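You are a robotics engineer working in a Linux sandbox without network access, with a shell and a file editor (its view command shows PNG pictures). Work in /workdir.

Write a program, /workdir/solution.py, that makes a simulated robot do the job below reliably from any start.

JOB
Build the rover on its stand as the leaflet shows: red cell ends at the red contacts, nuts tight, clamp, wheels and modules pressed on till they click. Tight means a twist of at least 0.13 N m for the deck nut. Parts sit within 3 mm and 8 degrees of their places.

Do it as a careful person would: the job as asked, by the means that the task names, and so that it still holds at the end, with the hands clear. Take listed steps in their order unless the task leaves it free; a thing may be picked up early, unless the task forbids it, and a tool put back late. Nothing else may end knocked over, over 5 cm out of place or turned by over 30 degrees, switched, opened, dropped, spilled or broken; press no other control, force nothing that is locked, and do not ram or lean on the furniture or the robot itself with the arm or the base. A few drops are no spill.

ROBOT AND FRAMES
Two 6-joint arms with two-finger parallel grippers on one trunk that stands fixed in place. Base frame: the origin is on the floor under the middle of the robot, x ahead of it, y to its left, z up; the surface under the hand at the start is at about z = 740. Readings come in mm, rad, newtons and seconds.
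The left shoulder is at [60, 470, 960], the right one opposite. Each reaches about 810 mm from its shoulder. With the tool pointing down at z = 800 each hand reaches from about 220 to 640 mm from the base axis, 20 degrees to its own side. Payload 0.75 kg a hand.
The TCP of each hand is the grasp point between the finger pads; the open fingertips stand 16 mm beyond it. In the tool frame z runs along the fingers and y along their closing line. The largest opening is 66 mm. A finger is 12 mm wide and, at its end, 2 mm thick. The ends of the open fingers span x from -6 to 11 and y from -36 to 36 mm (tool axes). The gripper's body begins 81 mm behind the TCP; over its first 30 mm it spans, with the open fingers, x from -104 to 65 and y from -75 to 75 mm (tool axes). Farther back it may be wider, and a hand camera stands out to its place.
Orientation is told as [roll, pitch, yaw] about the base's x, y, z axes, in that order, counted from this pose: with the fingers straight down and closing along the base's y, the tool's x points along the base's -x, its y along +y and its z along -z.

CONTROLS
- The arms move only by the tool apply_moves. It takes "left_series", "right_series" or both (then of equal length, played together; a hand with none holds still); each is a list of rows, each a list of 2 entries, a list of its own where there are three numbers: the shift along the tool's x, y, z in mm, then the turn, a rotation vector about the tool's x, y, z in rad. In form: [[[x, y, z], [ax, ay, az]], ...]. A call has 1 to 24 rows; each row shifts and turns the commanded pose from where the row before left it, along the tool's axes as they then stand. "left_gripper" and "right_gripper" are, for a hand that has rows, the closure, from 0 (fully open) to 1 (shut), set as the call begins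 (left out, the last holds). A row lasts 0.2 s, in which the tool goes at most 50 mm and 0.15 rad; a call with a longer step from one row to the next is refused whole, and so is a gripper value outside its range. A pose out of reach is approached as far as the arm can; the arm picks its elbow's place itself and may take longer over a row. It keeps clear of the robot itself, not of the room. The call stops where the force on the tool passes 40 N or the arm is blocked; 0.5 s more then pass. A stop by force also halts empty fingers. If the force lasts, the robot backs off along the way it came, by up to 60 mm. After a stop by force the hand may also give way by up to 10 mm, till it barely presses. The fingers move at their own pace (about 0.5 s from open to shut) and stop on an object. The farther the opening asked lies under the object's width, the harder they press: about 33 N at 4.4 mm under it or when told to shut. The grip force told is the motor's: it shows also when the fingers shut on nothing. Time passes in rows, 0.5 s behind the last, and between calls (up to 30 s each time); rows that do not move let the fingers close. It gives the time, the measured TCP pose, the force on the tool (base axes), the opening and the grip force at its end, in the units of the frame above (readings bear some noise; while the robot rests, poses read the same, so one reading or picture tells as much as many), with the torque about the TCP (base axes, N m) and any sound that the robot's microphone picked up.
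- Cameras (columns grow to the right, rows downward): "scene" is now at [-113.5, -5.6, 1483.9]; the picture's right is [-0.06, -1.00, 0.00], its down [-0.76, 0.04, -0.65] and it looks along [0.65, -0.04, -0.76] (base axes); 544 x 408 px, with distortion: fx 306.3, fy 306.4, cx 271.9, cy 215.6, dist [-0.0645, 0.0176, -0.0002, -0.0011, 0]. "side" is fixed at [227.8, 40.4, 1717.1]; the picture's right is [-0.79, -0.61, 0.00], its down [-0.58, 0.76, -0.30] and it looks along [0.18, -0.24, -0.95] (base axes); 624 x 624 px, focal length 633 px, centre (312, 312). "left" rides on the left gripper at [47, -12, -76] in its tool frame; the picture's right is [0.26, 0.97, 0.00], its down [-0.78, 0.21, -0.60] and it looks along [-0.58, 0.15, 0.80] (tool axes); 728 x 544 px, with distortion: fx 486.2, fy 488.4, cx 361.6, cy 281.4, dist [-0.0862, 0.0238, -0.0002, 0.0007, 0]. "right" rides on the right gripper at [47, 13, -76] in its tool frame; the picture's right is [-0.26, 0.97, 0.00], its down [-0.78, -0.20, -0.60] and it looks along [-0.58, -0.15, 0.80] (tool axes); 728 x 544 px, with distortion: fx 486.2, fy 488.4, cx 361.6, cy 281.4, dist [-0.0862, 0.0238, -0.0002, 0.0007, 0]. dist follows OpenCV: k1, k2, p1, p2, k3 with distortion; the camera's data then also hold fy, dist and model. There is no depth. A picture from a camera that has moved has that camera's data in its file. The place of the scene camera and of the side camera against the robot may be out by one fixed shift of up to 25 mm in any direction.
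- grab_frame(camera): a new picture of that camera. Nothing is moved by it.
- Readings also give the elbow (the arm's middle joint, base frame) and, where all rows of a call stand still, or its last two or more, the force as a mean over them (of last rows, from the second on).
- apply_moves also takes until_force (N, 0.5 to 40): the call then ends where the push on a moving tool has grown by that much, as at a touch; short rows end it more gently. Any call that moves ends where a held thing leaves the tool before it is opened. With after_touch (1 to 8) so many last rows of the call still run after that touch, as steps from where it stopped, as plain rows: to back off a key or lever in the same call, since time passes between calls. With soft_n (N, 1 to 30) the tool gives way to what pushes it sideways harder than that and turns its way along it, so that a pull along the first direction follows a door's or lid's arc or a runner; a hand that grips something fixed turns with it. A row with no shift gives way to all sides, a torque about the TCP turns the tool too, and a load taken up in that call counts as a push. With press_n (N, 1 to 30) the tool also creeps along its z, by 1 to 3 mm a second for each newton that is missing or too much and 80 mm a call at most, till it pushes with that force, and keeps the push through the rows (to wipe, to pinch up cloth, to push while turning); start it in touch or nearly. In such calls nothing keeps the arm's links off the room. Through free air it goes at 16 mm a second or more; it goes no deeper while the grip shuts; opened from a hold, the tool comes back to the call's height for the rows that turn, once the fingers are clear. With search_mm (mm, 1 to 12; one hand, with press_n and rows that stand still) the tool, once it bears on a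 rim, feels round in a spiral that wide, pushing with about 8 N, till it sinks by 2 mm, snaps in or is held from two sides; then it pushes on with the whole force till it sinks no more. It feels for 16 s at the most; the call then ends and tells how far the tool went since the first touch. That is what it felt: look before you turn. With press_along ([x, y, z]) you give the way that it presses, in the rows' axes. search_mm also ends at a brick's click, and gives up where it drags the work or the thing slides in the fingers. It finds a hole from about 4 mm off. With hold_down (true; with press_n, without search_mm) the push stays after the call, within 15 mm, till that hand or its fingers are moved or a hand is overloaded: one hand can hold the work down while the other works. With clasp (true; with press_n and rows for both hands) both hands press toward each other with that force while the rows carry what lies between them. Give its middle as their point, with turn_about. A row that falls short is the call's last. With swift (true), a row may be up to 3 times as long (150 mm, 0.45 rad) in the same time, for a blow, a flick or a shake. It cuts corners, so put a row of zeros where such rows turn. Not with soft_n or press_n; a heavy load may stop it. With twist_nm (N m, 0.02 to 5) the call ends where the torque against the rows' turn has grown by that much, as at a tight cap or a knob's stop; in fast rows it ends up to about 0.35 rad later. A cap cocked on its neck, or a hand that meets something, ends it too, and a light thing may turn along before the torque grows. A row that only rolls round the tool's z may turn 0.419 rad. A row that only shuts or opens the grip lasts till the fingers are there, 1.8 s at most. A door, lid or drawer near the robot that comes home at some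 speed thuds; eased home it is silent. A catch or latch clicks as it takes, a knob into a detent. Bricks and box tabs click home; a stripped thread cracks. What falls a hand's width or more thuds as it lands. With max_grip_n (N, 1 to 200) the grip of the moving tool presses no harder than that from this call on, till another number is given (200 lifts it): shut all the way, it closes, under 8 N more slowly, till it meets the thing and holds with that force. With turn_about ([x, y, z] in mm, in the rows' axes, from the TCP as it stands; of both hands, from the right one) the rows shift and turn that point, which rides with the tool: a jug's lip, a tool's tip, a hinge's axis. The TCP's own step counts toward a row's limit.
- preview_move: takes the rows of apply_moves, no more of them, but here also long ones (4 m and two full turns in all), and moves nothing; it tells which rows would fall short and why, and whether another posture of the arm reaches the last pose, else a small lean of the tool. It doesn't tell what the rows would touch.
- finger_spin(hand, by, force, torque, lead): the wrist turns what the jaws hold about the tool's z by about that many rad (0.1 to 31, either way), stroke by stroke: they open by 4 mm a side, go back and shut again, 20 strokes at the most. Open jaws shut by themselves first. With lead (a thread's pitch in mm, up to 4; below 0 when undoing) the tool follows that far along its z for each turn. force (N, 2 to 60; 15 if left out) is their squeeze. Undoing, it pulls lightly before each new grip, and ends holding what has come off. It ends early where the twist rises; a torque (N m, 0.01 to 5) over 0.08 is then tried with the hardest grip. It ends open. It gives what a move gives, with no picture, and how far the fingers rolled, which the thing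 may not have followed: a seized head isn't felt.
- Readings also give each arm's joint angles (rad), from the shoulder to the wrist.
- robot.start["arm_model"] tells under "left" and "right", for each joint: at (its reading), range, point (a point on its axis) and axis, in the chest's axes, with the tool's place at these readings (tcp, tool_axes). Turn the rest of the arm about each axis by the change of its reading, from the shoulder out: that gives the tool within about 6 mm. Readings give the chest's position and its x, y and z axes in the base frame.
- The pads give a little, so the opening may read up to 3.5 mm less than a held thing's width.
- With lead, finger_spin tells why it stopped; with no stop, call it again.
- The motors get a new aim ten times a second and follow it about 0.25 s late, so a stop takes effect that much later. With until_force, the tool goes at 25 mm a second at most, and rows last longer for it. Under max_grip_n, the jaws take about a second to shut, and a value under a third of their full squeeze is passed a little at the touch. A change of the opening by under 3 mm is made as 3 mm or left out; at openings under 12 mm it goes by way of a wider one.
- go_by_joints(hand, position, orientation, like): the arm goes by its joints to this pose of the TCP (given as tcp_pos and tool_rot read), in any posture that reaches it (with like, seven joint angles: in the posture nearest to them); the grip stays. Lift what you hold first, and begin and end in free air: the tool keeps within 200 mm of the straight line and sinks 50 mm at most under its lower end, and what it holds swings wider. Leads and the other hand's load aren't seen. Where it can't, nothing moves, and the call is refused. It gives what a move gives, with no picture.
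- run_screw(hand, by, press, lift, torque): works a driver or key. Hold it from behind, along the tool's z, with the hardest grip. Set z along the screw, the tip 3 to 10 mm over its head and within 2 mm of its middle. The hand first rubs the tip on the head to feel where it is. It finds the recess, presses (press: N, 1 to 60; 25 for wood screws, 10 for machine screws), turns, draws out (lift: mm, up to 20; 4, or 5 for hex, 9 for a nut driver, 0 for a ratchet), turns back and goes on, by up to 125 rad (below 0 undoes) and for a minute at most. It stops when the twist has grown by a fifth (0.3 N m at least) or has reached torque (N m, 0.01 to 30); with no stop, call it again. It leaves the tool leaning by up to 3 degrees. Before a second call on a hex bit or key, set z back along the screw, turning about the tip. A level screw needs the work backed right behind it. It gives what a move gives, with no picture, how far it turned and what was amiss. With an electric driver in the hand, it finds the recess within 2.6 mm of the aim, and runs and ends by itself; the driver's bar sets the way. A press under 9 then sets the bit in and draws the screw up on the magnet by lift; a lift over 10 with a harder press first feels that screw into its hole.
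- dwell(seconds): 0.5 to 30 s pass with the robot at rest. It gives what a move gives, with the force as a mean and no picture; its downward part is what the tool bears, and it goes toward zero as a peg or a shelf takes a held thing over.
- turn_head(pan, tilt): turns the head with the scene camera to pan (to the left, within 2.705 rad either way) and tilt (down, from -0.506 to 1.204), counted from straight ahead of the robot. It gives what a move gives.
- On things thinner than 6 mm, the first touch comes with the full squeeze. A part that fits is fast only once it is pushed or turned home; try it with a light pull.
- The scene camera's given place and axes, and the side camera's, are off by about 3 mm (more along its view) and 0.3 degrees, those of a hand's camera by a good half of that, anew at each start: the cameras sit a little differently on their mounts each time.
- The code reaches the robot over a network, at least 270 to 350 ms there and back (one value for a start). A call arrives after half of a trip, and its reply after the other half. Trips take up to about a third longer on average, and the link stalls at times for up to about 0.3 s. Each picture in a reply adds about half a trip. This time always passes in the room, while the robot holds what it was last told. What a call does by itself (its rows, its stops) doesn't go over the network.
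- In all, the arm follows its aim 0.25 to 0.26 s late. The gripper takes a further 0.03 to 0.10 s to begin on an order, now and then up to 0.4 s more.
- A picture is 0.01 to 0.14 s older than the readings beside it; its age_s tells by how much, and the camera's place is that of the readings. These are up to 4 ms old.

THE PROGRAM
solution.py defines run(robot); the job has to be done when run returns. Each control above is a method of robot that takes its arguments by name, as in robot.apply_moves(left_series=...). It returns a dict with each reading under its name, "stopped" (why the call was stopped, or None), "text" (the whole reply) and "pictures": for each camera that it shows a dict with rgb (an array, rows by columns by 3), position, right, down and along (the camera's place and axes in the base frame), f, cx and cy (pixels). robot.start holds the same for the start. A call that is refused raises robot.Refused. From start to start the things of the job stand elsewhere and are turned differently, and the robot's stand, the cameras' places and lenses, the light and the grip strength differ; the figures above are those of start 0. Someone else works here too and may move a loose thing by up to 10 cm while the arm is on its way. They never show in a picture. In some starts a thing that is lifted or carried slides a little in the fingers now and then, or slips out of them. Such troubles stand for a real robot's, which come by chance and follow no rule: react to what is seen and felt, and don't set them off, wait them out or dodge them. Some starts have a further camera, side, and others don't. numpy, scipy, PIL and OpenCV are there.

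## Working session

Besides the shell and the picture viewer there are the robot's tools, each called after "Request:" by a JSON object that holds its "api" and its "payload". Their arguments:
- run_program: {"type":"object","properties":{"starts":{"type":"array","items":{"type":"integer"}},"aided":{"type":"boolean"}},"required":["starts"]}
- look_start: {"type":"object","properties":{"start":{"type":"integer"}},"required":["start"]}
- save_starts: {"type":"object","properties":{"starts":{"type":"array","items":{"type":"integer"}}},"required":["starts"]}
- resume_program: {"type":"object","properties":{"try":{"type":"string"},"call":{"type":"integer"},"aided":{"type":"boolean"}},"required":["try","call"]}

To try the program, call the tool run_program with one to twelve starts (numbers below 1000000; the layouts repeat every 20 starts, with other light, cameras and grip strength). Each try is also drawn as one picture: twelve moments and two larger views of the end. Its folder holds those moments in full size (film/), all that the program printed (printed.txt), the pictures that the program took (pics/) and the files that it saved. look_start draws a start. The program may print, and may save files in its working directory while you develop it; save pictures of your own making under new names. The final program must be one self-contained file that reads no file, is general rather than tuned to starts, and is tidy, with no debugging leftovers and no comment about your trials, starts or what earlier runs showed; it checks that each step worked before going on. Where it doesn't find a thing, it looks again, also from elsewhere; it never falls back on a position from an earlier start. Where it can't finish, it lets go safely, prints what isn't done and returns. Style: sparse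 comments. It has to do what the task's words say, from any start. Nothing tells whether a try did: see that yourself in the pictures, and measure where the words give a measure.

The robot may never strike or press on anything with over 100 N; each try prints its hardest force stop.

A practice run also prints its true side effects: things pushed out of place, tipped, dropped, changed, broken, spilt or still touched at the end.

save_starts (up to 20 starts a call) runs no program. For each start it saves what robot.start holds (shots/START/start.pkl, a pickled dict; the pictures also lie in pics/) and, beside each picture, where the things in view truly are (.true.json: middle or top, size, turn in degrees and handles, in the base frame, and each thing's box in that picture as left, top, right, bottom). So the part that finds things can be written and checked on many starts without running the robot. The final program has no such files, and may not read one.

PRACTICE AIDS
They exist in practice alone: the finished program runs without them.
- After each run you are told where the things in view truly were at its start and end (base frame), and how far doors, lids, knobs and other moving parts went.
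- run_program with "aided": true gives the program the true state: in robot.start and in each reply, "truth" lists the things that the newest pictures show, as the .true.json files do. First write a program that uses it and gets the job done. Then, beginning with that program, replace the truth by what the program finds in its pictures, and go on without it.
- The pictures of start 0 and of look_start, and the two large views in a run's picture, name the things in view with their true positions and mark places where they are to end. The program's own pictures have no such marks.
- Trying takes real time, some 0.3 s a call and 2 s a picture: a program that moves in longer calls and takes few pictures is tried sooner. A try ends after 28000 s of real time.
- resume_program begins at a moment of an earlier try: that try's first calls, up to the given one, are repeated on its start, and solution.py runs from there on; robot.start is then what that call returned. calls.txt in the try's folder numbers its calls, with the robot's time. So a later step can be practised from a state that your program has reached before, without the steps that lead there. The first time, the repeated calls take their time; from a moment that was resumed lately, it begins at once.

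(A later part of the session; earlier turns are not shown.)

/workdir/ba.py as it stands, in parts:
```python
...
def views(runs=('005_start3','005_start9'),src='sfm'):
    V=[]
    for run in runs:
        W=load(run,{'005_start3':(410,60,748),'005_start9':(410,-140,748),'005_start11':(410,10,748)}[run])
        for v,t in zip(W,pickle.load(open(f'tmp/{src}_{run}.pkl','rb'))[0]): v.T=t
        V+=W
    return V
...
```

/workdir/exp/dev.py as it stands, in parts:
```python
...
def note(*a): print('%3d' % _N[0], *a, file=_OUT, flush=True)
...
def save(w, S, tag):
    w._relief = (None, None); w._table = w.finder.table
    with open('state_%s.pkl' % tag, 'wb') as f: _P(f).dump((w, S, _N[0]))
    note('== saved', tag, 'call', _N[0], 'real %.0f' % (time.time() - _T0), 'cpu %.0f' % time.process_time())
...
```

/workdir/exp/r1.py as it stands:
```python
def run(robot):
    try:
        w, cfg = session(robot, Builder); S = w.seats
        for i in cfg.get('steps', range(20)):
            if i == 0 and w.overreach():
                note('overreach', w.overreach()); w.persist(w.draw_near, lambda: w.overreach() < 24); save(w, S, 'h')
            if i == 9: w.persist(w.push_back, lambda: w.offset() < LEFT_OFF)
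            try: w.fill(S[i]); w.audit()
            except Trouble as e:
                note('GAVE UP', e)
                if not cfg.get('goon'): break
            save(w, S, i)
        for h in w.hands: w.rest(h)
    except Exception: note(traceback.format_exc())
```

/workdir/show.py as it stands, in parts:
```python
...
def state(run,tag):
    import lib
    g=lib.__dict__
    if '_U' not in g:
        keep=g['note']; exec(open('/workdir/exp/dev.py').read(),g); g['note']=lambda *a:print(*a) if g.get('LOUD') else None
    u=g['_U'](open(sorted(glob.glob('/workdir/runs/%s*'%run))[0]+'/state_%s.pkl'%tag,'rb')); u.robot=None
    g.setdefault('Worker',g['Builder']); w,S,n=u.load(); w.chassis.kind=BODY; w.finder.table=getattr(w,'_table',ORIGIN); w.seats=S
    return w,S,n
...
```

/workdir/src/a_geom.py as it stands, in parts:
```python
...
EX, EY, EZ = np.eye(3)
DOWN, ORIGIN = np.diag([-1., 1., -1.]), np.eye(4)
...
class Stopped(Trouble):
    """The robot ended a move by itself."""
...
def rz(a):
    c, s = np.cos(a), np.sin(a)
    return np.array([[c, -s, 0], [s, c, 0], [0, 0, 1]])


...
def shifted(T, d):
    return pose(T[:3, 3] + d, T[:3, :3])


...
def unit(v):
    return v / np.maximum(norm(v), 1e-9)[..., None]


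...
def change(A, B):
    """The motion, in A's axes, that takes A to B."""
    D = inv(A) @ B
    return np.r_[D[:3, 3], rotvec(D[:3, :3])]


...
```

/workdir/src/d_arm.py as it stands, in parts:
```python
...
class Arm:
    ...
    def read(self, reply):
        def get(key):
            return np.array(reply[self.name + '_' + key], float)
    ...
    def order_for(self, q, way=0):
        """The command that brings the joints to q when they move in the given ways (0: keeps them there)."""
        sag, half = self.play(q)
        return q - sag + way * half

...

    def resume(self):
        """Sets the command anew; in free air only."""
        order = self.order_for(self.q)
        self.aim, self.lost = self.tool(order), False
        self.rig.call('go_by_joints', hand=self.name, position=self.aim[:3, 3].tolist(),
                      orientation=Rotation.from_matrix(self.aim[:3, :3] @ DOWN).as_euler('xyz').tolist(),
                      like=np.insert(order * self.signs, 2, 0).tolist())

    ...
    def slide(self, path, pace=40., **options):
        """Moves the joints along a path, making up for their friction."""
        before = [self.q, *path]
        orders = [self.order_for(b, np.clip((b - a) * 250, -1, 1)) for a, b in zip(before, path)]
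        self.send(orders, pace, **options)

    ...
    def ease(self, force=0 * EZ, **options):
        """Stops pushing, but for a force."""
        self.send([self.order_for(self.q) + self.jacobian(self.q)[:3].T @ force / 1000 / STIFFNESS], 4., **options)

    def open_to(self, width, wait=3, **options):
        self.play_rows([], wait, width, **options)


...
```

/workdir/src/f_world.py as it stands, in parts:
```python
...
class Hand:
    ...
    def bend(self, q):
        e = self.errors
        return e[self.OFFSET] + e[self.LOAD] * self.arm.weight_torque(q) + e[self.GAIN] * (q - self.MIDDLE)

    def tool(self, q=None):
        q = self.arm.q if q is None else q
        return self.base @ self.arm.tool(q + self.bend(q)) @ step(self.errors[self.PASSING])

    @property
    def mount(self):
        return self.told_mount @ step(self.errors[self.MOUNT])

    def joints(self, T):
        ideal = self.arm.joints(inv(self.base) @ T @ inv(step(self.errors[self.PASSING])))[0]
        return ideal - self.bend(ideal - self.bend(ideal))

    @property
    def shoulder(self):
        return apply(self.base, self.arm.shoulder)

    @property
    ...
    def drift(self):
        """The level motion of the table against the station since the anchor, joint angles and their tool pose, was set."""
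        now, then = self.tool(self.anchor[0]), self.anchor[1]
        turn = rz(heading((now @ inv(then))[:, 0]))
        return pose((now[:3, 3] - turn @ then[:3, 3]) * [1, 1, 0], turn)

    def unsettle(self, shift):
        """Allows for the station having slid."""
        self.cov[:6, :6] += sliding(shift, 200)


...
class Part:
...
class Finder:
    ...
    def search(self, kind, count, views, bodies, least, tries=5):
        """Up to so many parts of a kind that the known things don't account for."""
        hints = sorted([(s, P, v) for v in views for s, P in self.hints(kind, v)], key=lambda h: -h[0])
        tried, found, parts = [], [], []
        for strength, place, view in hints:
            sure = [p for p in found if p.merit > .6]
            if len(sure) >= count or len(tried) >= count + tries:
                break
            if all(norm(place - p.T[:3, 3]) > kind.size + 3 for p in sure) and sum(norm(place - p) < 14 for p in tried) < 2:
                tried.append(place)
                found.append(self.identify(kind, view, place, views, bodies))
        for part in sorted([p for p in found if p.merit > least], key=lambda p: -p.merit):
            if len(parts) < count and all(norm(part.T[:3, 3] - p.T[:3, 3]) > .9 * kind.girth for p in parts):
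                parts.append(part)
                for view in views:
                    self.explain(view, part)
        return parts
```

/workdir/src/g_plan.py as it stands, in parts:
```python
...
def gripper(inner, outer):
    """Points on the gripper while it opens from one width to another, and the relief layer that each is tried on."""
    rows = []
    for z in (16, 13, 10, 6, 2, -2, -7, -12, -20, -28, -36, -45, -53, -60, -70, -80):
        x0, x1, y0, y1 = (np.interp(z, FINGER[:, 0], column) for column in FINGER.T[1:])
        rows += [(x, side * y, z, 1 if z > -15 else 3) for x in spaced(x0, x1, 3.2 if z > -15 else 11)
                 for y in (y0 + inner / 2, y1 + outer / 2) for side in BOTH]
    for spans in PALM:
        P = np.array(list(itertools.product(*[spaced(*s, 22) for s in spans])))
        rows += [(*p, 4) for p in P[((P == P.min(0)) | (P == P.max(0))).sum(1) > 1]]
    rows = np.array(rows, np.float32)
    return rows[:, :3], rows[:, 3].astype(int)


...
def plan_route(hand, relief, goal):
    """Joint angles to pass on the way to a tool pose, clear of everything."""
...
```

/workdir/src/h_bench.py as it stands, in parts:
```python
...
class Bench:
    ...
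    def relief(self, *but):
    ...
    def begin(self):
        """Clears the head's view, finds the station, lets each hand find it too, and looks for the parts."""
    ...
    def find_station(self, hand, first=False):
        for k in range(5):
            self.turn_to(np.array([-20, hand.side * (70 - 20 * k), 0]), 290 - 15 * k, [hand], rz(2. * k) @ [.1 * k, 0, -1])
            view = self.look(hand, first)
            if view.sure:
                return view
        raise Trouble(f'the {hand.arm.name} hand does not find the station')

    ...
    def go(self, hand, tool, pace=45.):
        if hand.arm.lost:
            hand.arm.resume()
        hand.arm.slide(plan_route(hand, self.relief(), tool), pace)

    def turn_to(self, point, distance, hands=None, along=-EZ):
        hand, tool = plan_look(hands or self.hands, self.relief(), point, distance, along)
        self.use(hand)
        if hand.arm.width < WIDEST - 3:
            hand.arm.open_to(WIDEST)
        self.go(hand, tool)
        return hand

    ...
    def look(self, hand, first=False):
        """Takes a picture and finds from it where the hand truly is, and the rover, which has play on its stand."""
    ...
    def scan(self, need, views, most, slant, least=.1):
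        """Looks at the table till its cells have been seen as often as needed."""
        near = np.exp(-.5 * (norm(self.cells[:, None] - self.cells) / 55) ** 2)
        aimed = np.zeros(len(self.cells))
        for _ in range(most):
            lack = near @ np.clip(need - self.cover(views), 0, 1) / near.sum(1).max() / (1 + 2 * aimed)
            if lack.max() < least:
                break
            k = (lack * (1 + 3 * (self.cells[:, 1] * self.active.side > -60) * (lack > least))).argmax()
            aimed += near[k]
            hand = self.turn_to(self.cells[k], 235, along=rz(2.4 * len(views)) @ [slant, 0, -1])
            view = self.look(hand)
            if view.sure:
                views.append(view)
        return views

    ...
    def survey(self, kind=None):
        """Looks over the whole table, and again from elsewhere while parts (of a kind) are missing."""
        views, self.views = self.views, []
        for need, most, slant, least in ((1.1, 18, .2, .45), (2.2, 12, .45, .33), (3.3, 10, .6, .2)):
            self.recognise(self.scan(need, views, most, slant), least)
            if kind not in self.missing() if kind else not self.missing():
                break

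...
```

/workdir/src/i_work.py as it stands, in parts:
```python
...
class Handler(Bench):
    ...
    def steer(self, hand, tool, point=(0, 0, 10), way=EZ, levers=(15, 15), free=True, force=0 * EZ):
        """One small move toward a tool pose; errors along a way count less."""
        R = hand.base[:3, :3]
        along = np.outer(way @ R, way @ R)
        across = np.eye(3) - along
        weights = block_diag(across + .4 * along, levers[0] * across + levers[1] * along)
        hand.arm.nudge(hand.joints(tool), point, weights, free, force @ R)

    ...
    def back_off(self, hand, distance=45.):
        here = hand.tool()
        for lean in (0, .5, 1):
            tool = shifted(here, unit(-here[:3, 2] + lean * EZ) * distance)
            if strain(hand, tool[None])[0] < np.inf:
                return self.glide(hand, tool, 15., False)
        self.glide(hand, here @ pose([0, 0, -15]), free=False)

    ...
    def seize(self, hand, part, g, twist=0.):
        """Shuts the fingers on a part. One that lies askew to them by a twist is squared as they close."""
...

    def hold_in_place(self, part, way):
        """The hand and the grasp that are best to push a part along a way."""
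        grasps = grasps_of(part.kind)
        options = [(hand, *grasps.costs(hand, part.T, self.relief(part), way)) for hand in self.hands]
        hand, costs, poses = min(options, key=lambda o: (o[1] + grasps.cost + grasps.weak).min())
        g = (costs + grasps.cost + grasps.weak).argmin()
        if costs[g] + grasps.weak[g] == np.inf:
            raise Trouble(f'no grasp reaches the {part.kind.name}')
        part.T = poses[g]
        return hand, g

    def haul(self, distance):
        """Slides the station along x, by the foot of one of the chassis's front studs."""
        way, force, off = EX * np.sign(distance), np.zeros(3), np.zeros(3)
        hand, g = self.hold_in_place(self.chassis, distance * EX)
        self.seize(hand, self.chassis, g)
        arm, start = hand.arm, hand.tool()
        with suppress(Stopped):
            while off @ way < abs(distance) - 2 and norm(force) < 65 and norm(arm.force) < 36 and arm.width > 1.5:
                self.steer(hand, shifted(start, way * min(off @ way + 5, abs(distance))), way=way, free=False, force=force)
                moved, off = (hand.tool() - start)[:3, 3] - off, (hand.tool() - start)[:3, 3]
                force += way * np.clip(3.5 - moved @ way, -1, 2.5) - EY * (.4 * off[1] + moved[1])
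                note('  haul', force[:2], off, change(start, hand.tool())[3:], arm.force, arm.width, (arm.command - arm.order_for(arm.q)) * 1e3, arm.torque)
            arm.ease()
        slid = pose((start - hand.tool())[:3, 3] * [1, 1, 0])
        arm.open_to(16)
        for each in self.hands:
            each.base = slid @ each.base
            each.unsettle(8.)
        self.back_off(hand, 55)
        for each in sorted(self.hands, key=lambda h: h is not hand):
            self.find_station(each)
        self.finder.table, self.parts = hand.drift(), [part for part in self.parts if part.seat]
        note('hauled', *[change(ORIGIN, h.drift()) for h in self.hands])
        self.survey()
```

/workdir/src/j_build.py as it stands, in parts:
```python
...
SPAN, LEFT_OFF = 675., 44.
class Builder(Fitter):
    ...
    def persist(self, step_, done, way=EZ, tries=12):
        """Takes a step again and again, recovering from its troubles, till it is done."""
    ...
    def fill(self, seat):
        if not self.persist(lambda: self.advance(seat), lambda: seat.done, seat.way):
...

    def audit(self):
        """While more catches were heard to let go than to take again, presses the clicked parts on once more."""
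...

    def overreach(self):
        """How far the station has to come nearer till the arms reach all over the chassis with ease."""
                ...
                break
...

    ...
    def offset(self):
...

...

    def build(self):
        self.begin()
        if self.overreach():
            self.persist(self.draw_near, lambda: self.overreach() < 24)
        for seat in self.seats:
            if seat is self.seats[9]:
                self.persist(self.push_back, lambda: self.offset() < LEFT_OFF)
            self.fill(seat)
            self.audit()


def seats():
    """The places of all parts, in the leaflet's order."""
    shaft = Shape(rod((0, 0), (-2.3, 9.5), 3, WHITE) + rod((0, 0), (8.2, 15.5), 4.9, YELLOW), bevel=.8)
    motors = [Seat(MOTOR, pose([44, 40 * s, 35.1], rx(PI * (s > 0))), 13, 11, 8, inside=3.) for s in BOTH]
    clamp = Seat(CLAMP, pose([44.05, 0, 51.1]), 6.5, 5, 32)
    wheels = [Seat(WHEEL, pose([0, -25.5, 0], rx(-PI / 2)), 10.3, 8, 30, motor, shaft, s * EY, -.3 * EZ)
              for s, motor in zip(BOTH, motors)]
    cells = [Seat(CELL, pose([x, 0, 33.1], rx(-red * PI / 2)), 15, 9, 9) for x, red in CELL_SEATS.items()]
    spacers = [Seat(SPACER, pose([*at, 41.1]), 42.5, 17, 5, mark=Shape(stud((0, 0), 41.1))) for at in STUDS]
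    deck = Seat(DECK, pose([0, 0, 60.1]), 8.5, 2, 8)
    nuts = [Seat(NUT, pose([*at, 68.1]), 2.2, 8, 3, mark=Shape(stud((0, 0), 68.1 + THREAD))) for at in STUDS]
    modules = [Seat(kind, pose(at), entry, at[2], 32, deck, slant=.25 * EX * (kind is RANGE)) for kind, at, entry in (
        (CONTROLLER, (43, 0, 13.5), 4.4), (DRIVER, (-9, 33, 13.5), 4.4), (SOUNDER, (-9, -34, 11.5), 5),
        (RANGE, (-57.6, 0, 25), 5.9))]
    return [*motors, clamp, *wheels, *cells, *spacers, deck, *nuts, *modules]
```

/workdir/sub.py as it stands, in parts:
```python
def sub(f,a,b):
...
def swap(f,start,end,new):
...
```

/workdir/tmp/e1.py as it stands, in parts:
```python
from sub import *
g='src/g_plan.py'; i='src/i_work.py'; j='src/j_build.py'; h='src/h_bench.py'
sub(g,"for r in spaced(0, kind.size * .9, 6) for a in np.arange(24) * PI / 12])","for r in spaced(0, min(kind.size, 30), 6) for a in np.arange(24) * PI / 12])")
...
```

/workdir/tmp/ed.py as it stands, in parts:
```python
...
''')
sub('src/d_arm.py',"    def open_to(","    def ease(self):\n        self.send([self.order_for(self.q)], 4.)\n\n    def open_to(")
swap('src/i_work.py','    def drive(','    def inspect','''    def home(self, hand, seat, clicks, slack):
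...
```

```bash
cd /workdir && cat > tmp/e2.py <<'E'
from sub import *
g='src/g_plan.py'; i='src/i_work.py'; j='src/j_build.py'; h='src/h_bench.py'; f='src/f_world.py'; d='src/d_arm.py'
s=open(i).read(); s=s[:s.index("    def haul(self")]+'''    def haul(self, distance):
        """Slides the station part of a distance along x, by the foot of one of the chassis's front studs.

        An arm is strong only along its own reach, so it goes on a slant. The other arm then makes up for that.
        """
        aside, force, off = -self.active.drift()[1, 3], 0., np.zeros(3)
        way = np.array([np.sign(distance), .5 if aside < 4 else -.5, 0])
        length = min(abs(distance), max(abs(distance) / 2 + abs(aside), 20))
        hand, g = self.hold_in_place(self.chassis, length * way, [self.hands[int(way[0] * way[1] > 0)]])
        self.seize(hand, self.chassis, g)
        arm, start = hand.arm, hand.tool()
        with suppress(Stopped):
            while abs(off[0]) < length - 2 and force < 45 and np.abs(arm.command - arm.q).max() < .11 and arm.width > 1.5:
                self.steer(hand, shifted(start, off + 4 * way), way=unit(way), free=False, force=force * way[0] * EX)
                before, off = off, (hand.tool() - start)[:3, 3] * [1, 1, 0]
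                force += np.clip(3.5 - (off - before) @ unit(way), -1, 2.5)
                note('  haul', force, (hand.tool() - start)[:3, 3], change(start, hand.tool())[3:], arm.force, arm.width, (arm.command - arm.order_for(arm.q)) * 1e3, arm.torque)
            arm.ease()
        for each in self.hands:
            each.base = shifted(each.base, -off)
            each.unsettle(8.)
        arm.open_to(16)
        self.back_off(hand, 55)
        for each in sorted(self.hands, key=lambda h: h is not hand):
            self.find_station(each)
        self.finder.table = hand.drift()
        note('hauled', *[change(ORIGIN, h.drift()) for h in self.hands])
'''
open(i,'w').write(s)
sub(i,"def hold_in_place(self, part, way):","def hold_in_place(self, part, way, hands=None):")
sub(i,"self.relief(part), way)) for hand in self.hands]","self.relief(part), way)) for hand in hands or self.hands]")
swap(j,"    def build(self):","def seats():",'''    def move_station(self, step_, done):
        """Moves the station unless it stands well already, and then looks where the loose parts have got to."""
        if not done():
            self.persist(step_, done)
            self.parts = [part for part in self.parts if part.seat]
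            self.survey()

    def build(self):
        self.begin()
        self.move_station(self.draw_near, lambda: not self.overreach())
        for seat in self.seats:
            if seat is self.seats[9]:
                self.move_station(self.push_back, lambda: self.offset() < LEFT_OFF)
            self.fill(seat)
            self.audit()


''')
sub(h,"""            hand = self.turn_to(self.cells[k], 235, along=rz(2.4 * len(views)) @ [slant, 0, -1])
            view = self.look(hand)
            if view.sure:
                views.append(view)
""","""            with suppress(Trouble):
                view = self.look(self.turn_to(self.cells[k], 235, along=rz(2.4 * len(views)) @ [slant, 0, -1]))
                views += [view] * bool(view.sure)
""")
sub(h,"""        if hand.arm.lost:
            hand.arm.resume()
        hand.arm.slide(plan_route(hand, self.relief(), tool), pace)
""","""        if hand.arm.astray:
            hand.arm.resume()
        hand.arm.slide(plan_route(hand, self.relief(), tool), pace)
        if hand.arm.astray:
            raise Stopped(f'the {hand.arm.name} arm has not got where it was sent')
""")
sub(d,"""    def resume(self):""",'''    @property
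    def astray(self):
        return self.lost or np.abs(self.command - self.order_for(self.q)).max() > .06

    def resume(self):''')
sub(f,"""        tried, found, parts = [], [], []
""","""        tried, found, parts = [], [], []
        known = [Part(kind, T) for shape, T in bodies if shape is kind.shape]
""")
sub(f,"for p in sure) and sum(","for p in sure + known) and sum(")
sub(f,"> .9 * kind.girth for p in parts):","> .9 * kind.girth for p in parts + known):")
sub('exp/r1.py',"""            if i == 0 and w.overreach():
                note('overreach', w.overreach()); w.persist(w.draw_near, lambda: w.overreach() < 24); save(w, S, 'h')
            if i == 9: w.persist(w.push_back, lambda: w.offset() < LEFT_OFF)
""","""            if i == 0 and w.overreach():
                note('overreach', w.overreach()); w.move_station(w.draw_near, lambda: not w.overreach()); save(w, S, 'h')
            if i == 9: w.move_station(w.push_back, lambda: w.offset() < LEFT_OFF)
""")
sub('exp/dev.py',"            return r\n","""            odd = [l for l in r['text'].splitlines() if re.search('short|measured|reach|could|block', l)]
            if odd and not r.get('stopped'): note('  ?>', odd)
            return r
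""")
E
PYTHONPATH=. python3 tmp/e2.py; grep -n "lost" src/*.py; echo '{}' > exp/cfg.json && python3 build.py exp/dev.py exp/r1.py
```

```text
src/d_arm.py:29:        self.lost, self.lean = True, None
src/d_arm.py:121:        return self.lost or np.abs(self.command - self.order_for(self.q)).max() > .06
src/d_arm.py:126:        self.aim, self.lost = self.tool(order), False
src/d_arm.py:164:                self.aim, self.lost = self.tool(self.q), True
src/j_build.py:227:        """Frees a hand that was stopped; puts back what it holds, or looks for what it has lost."""
```

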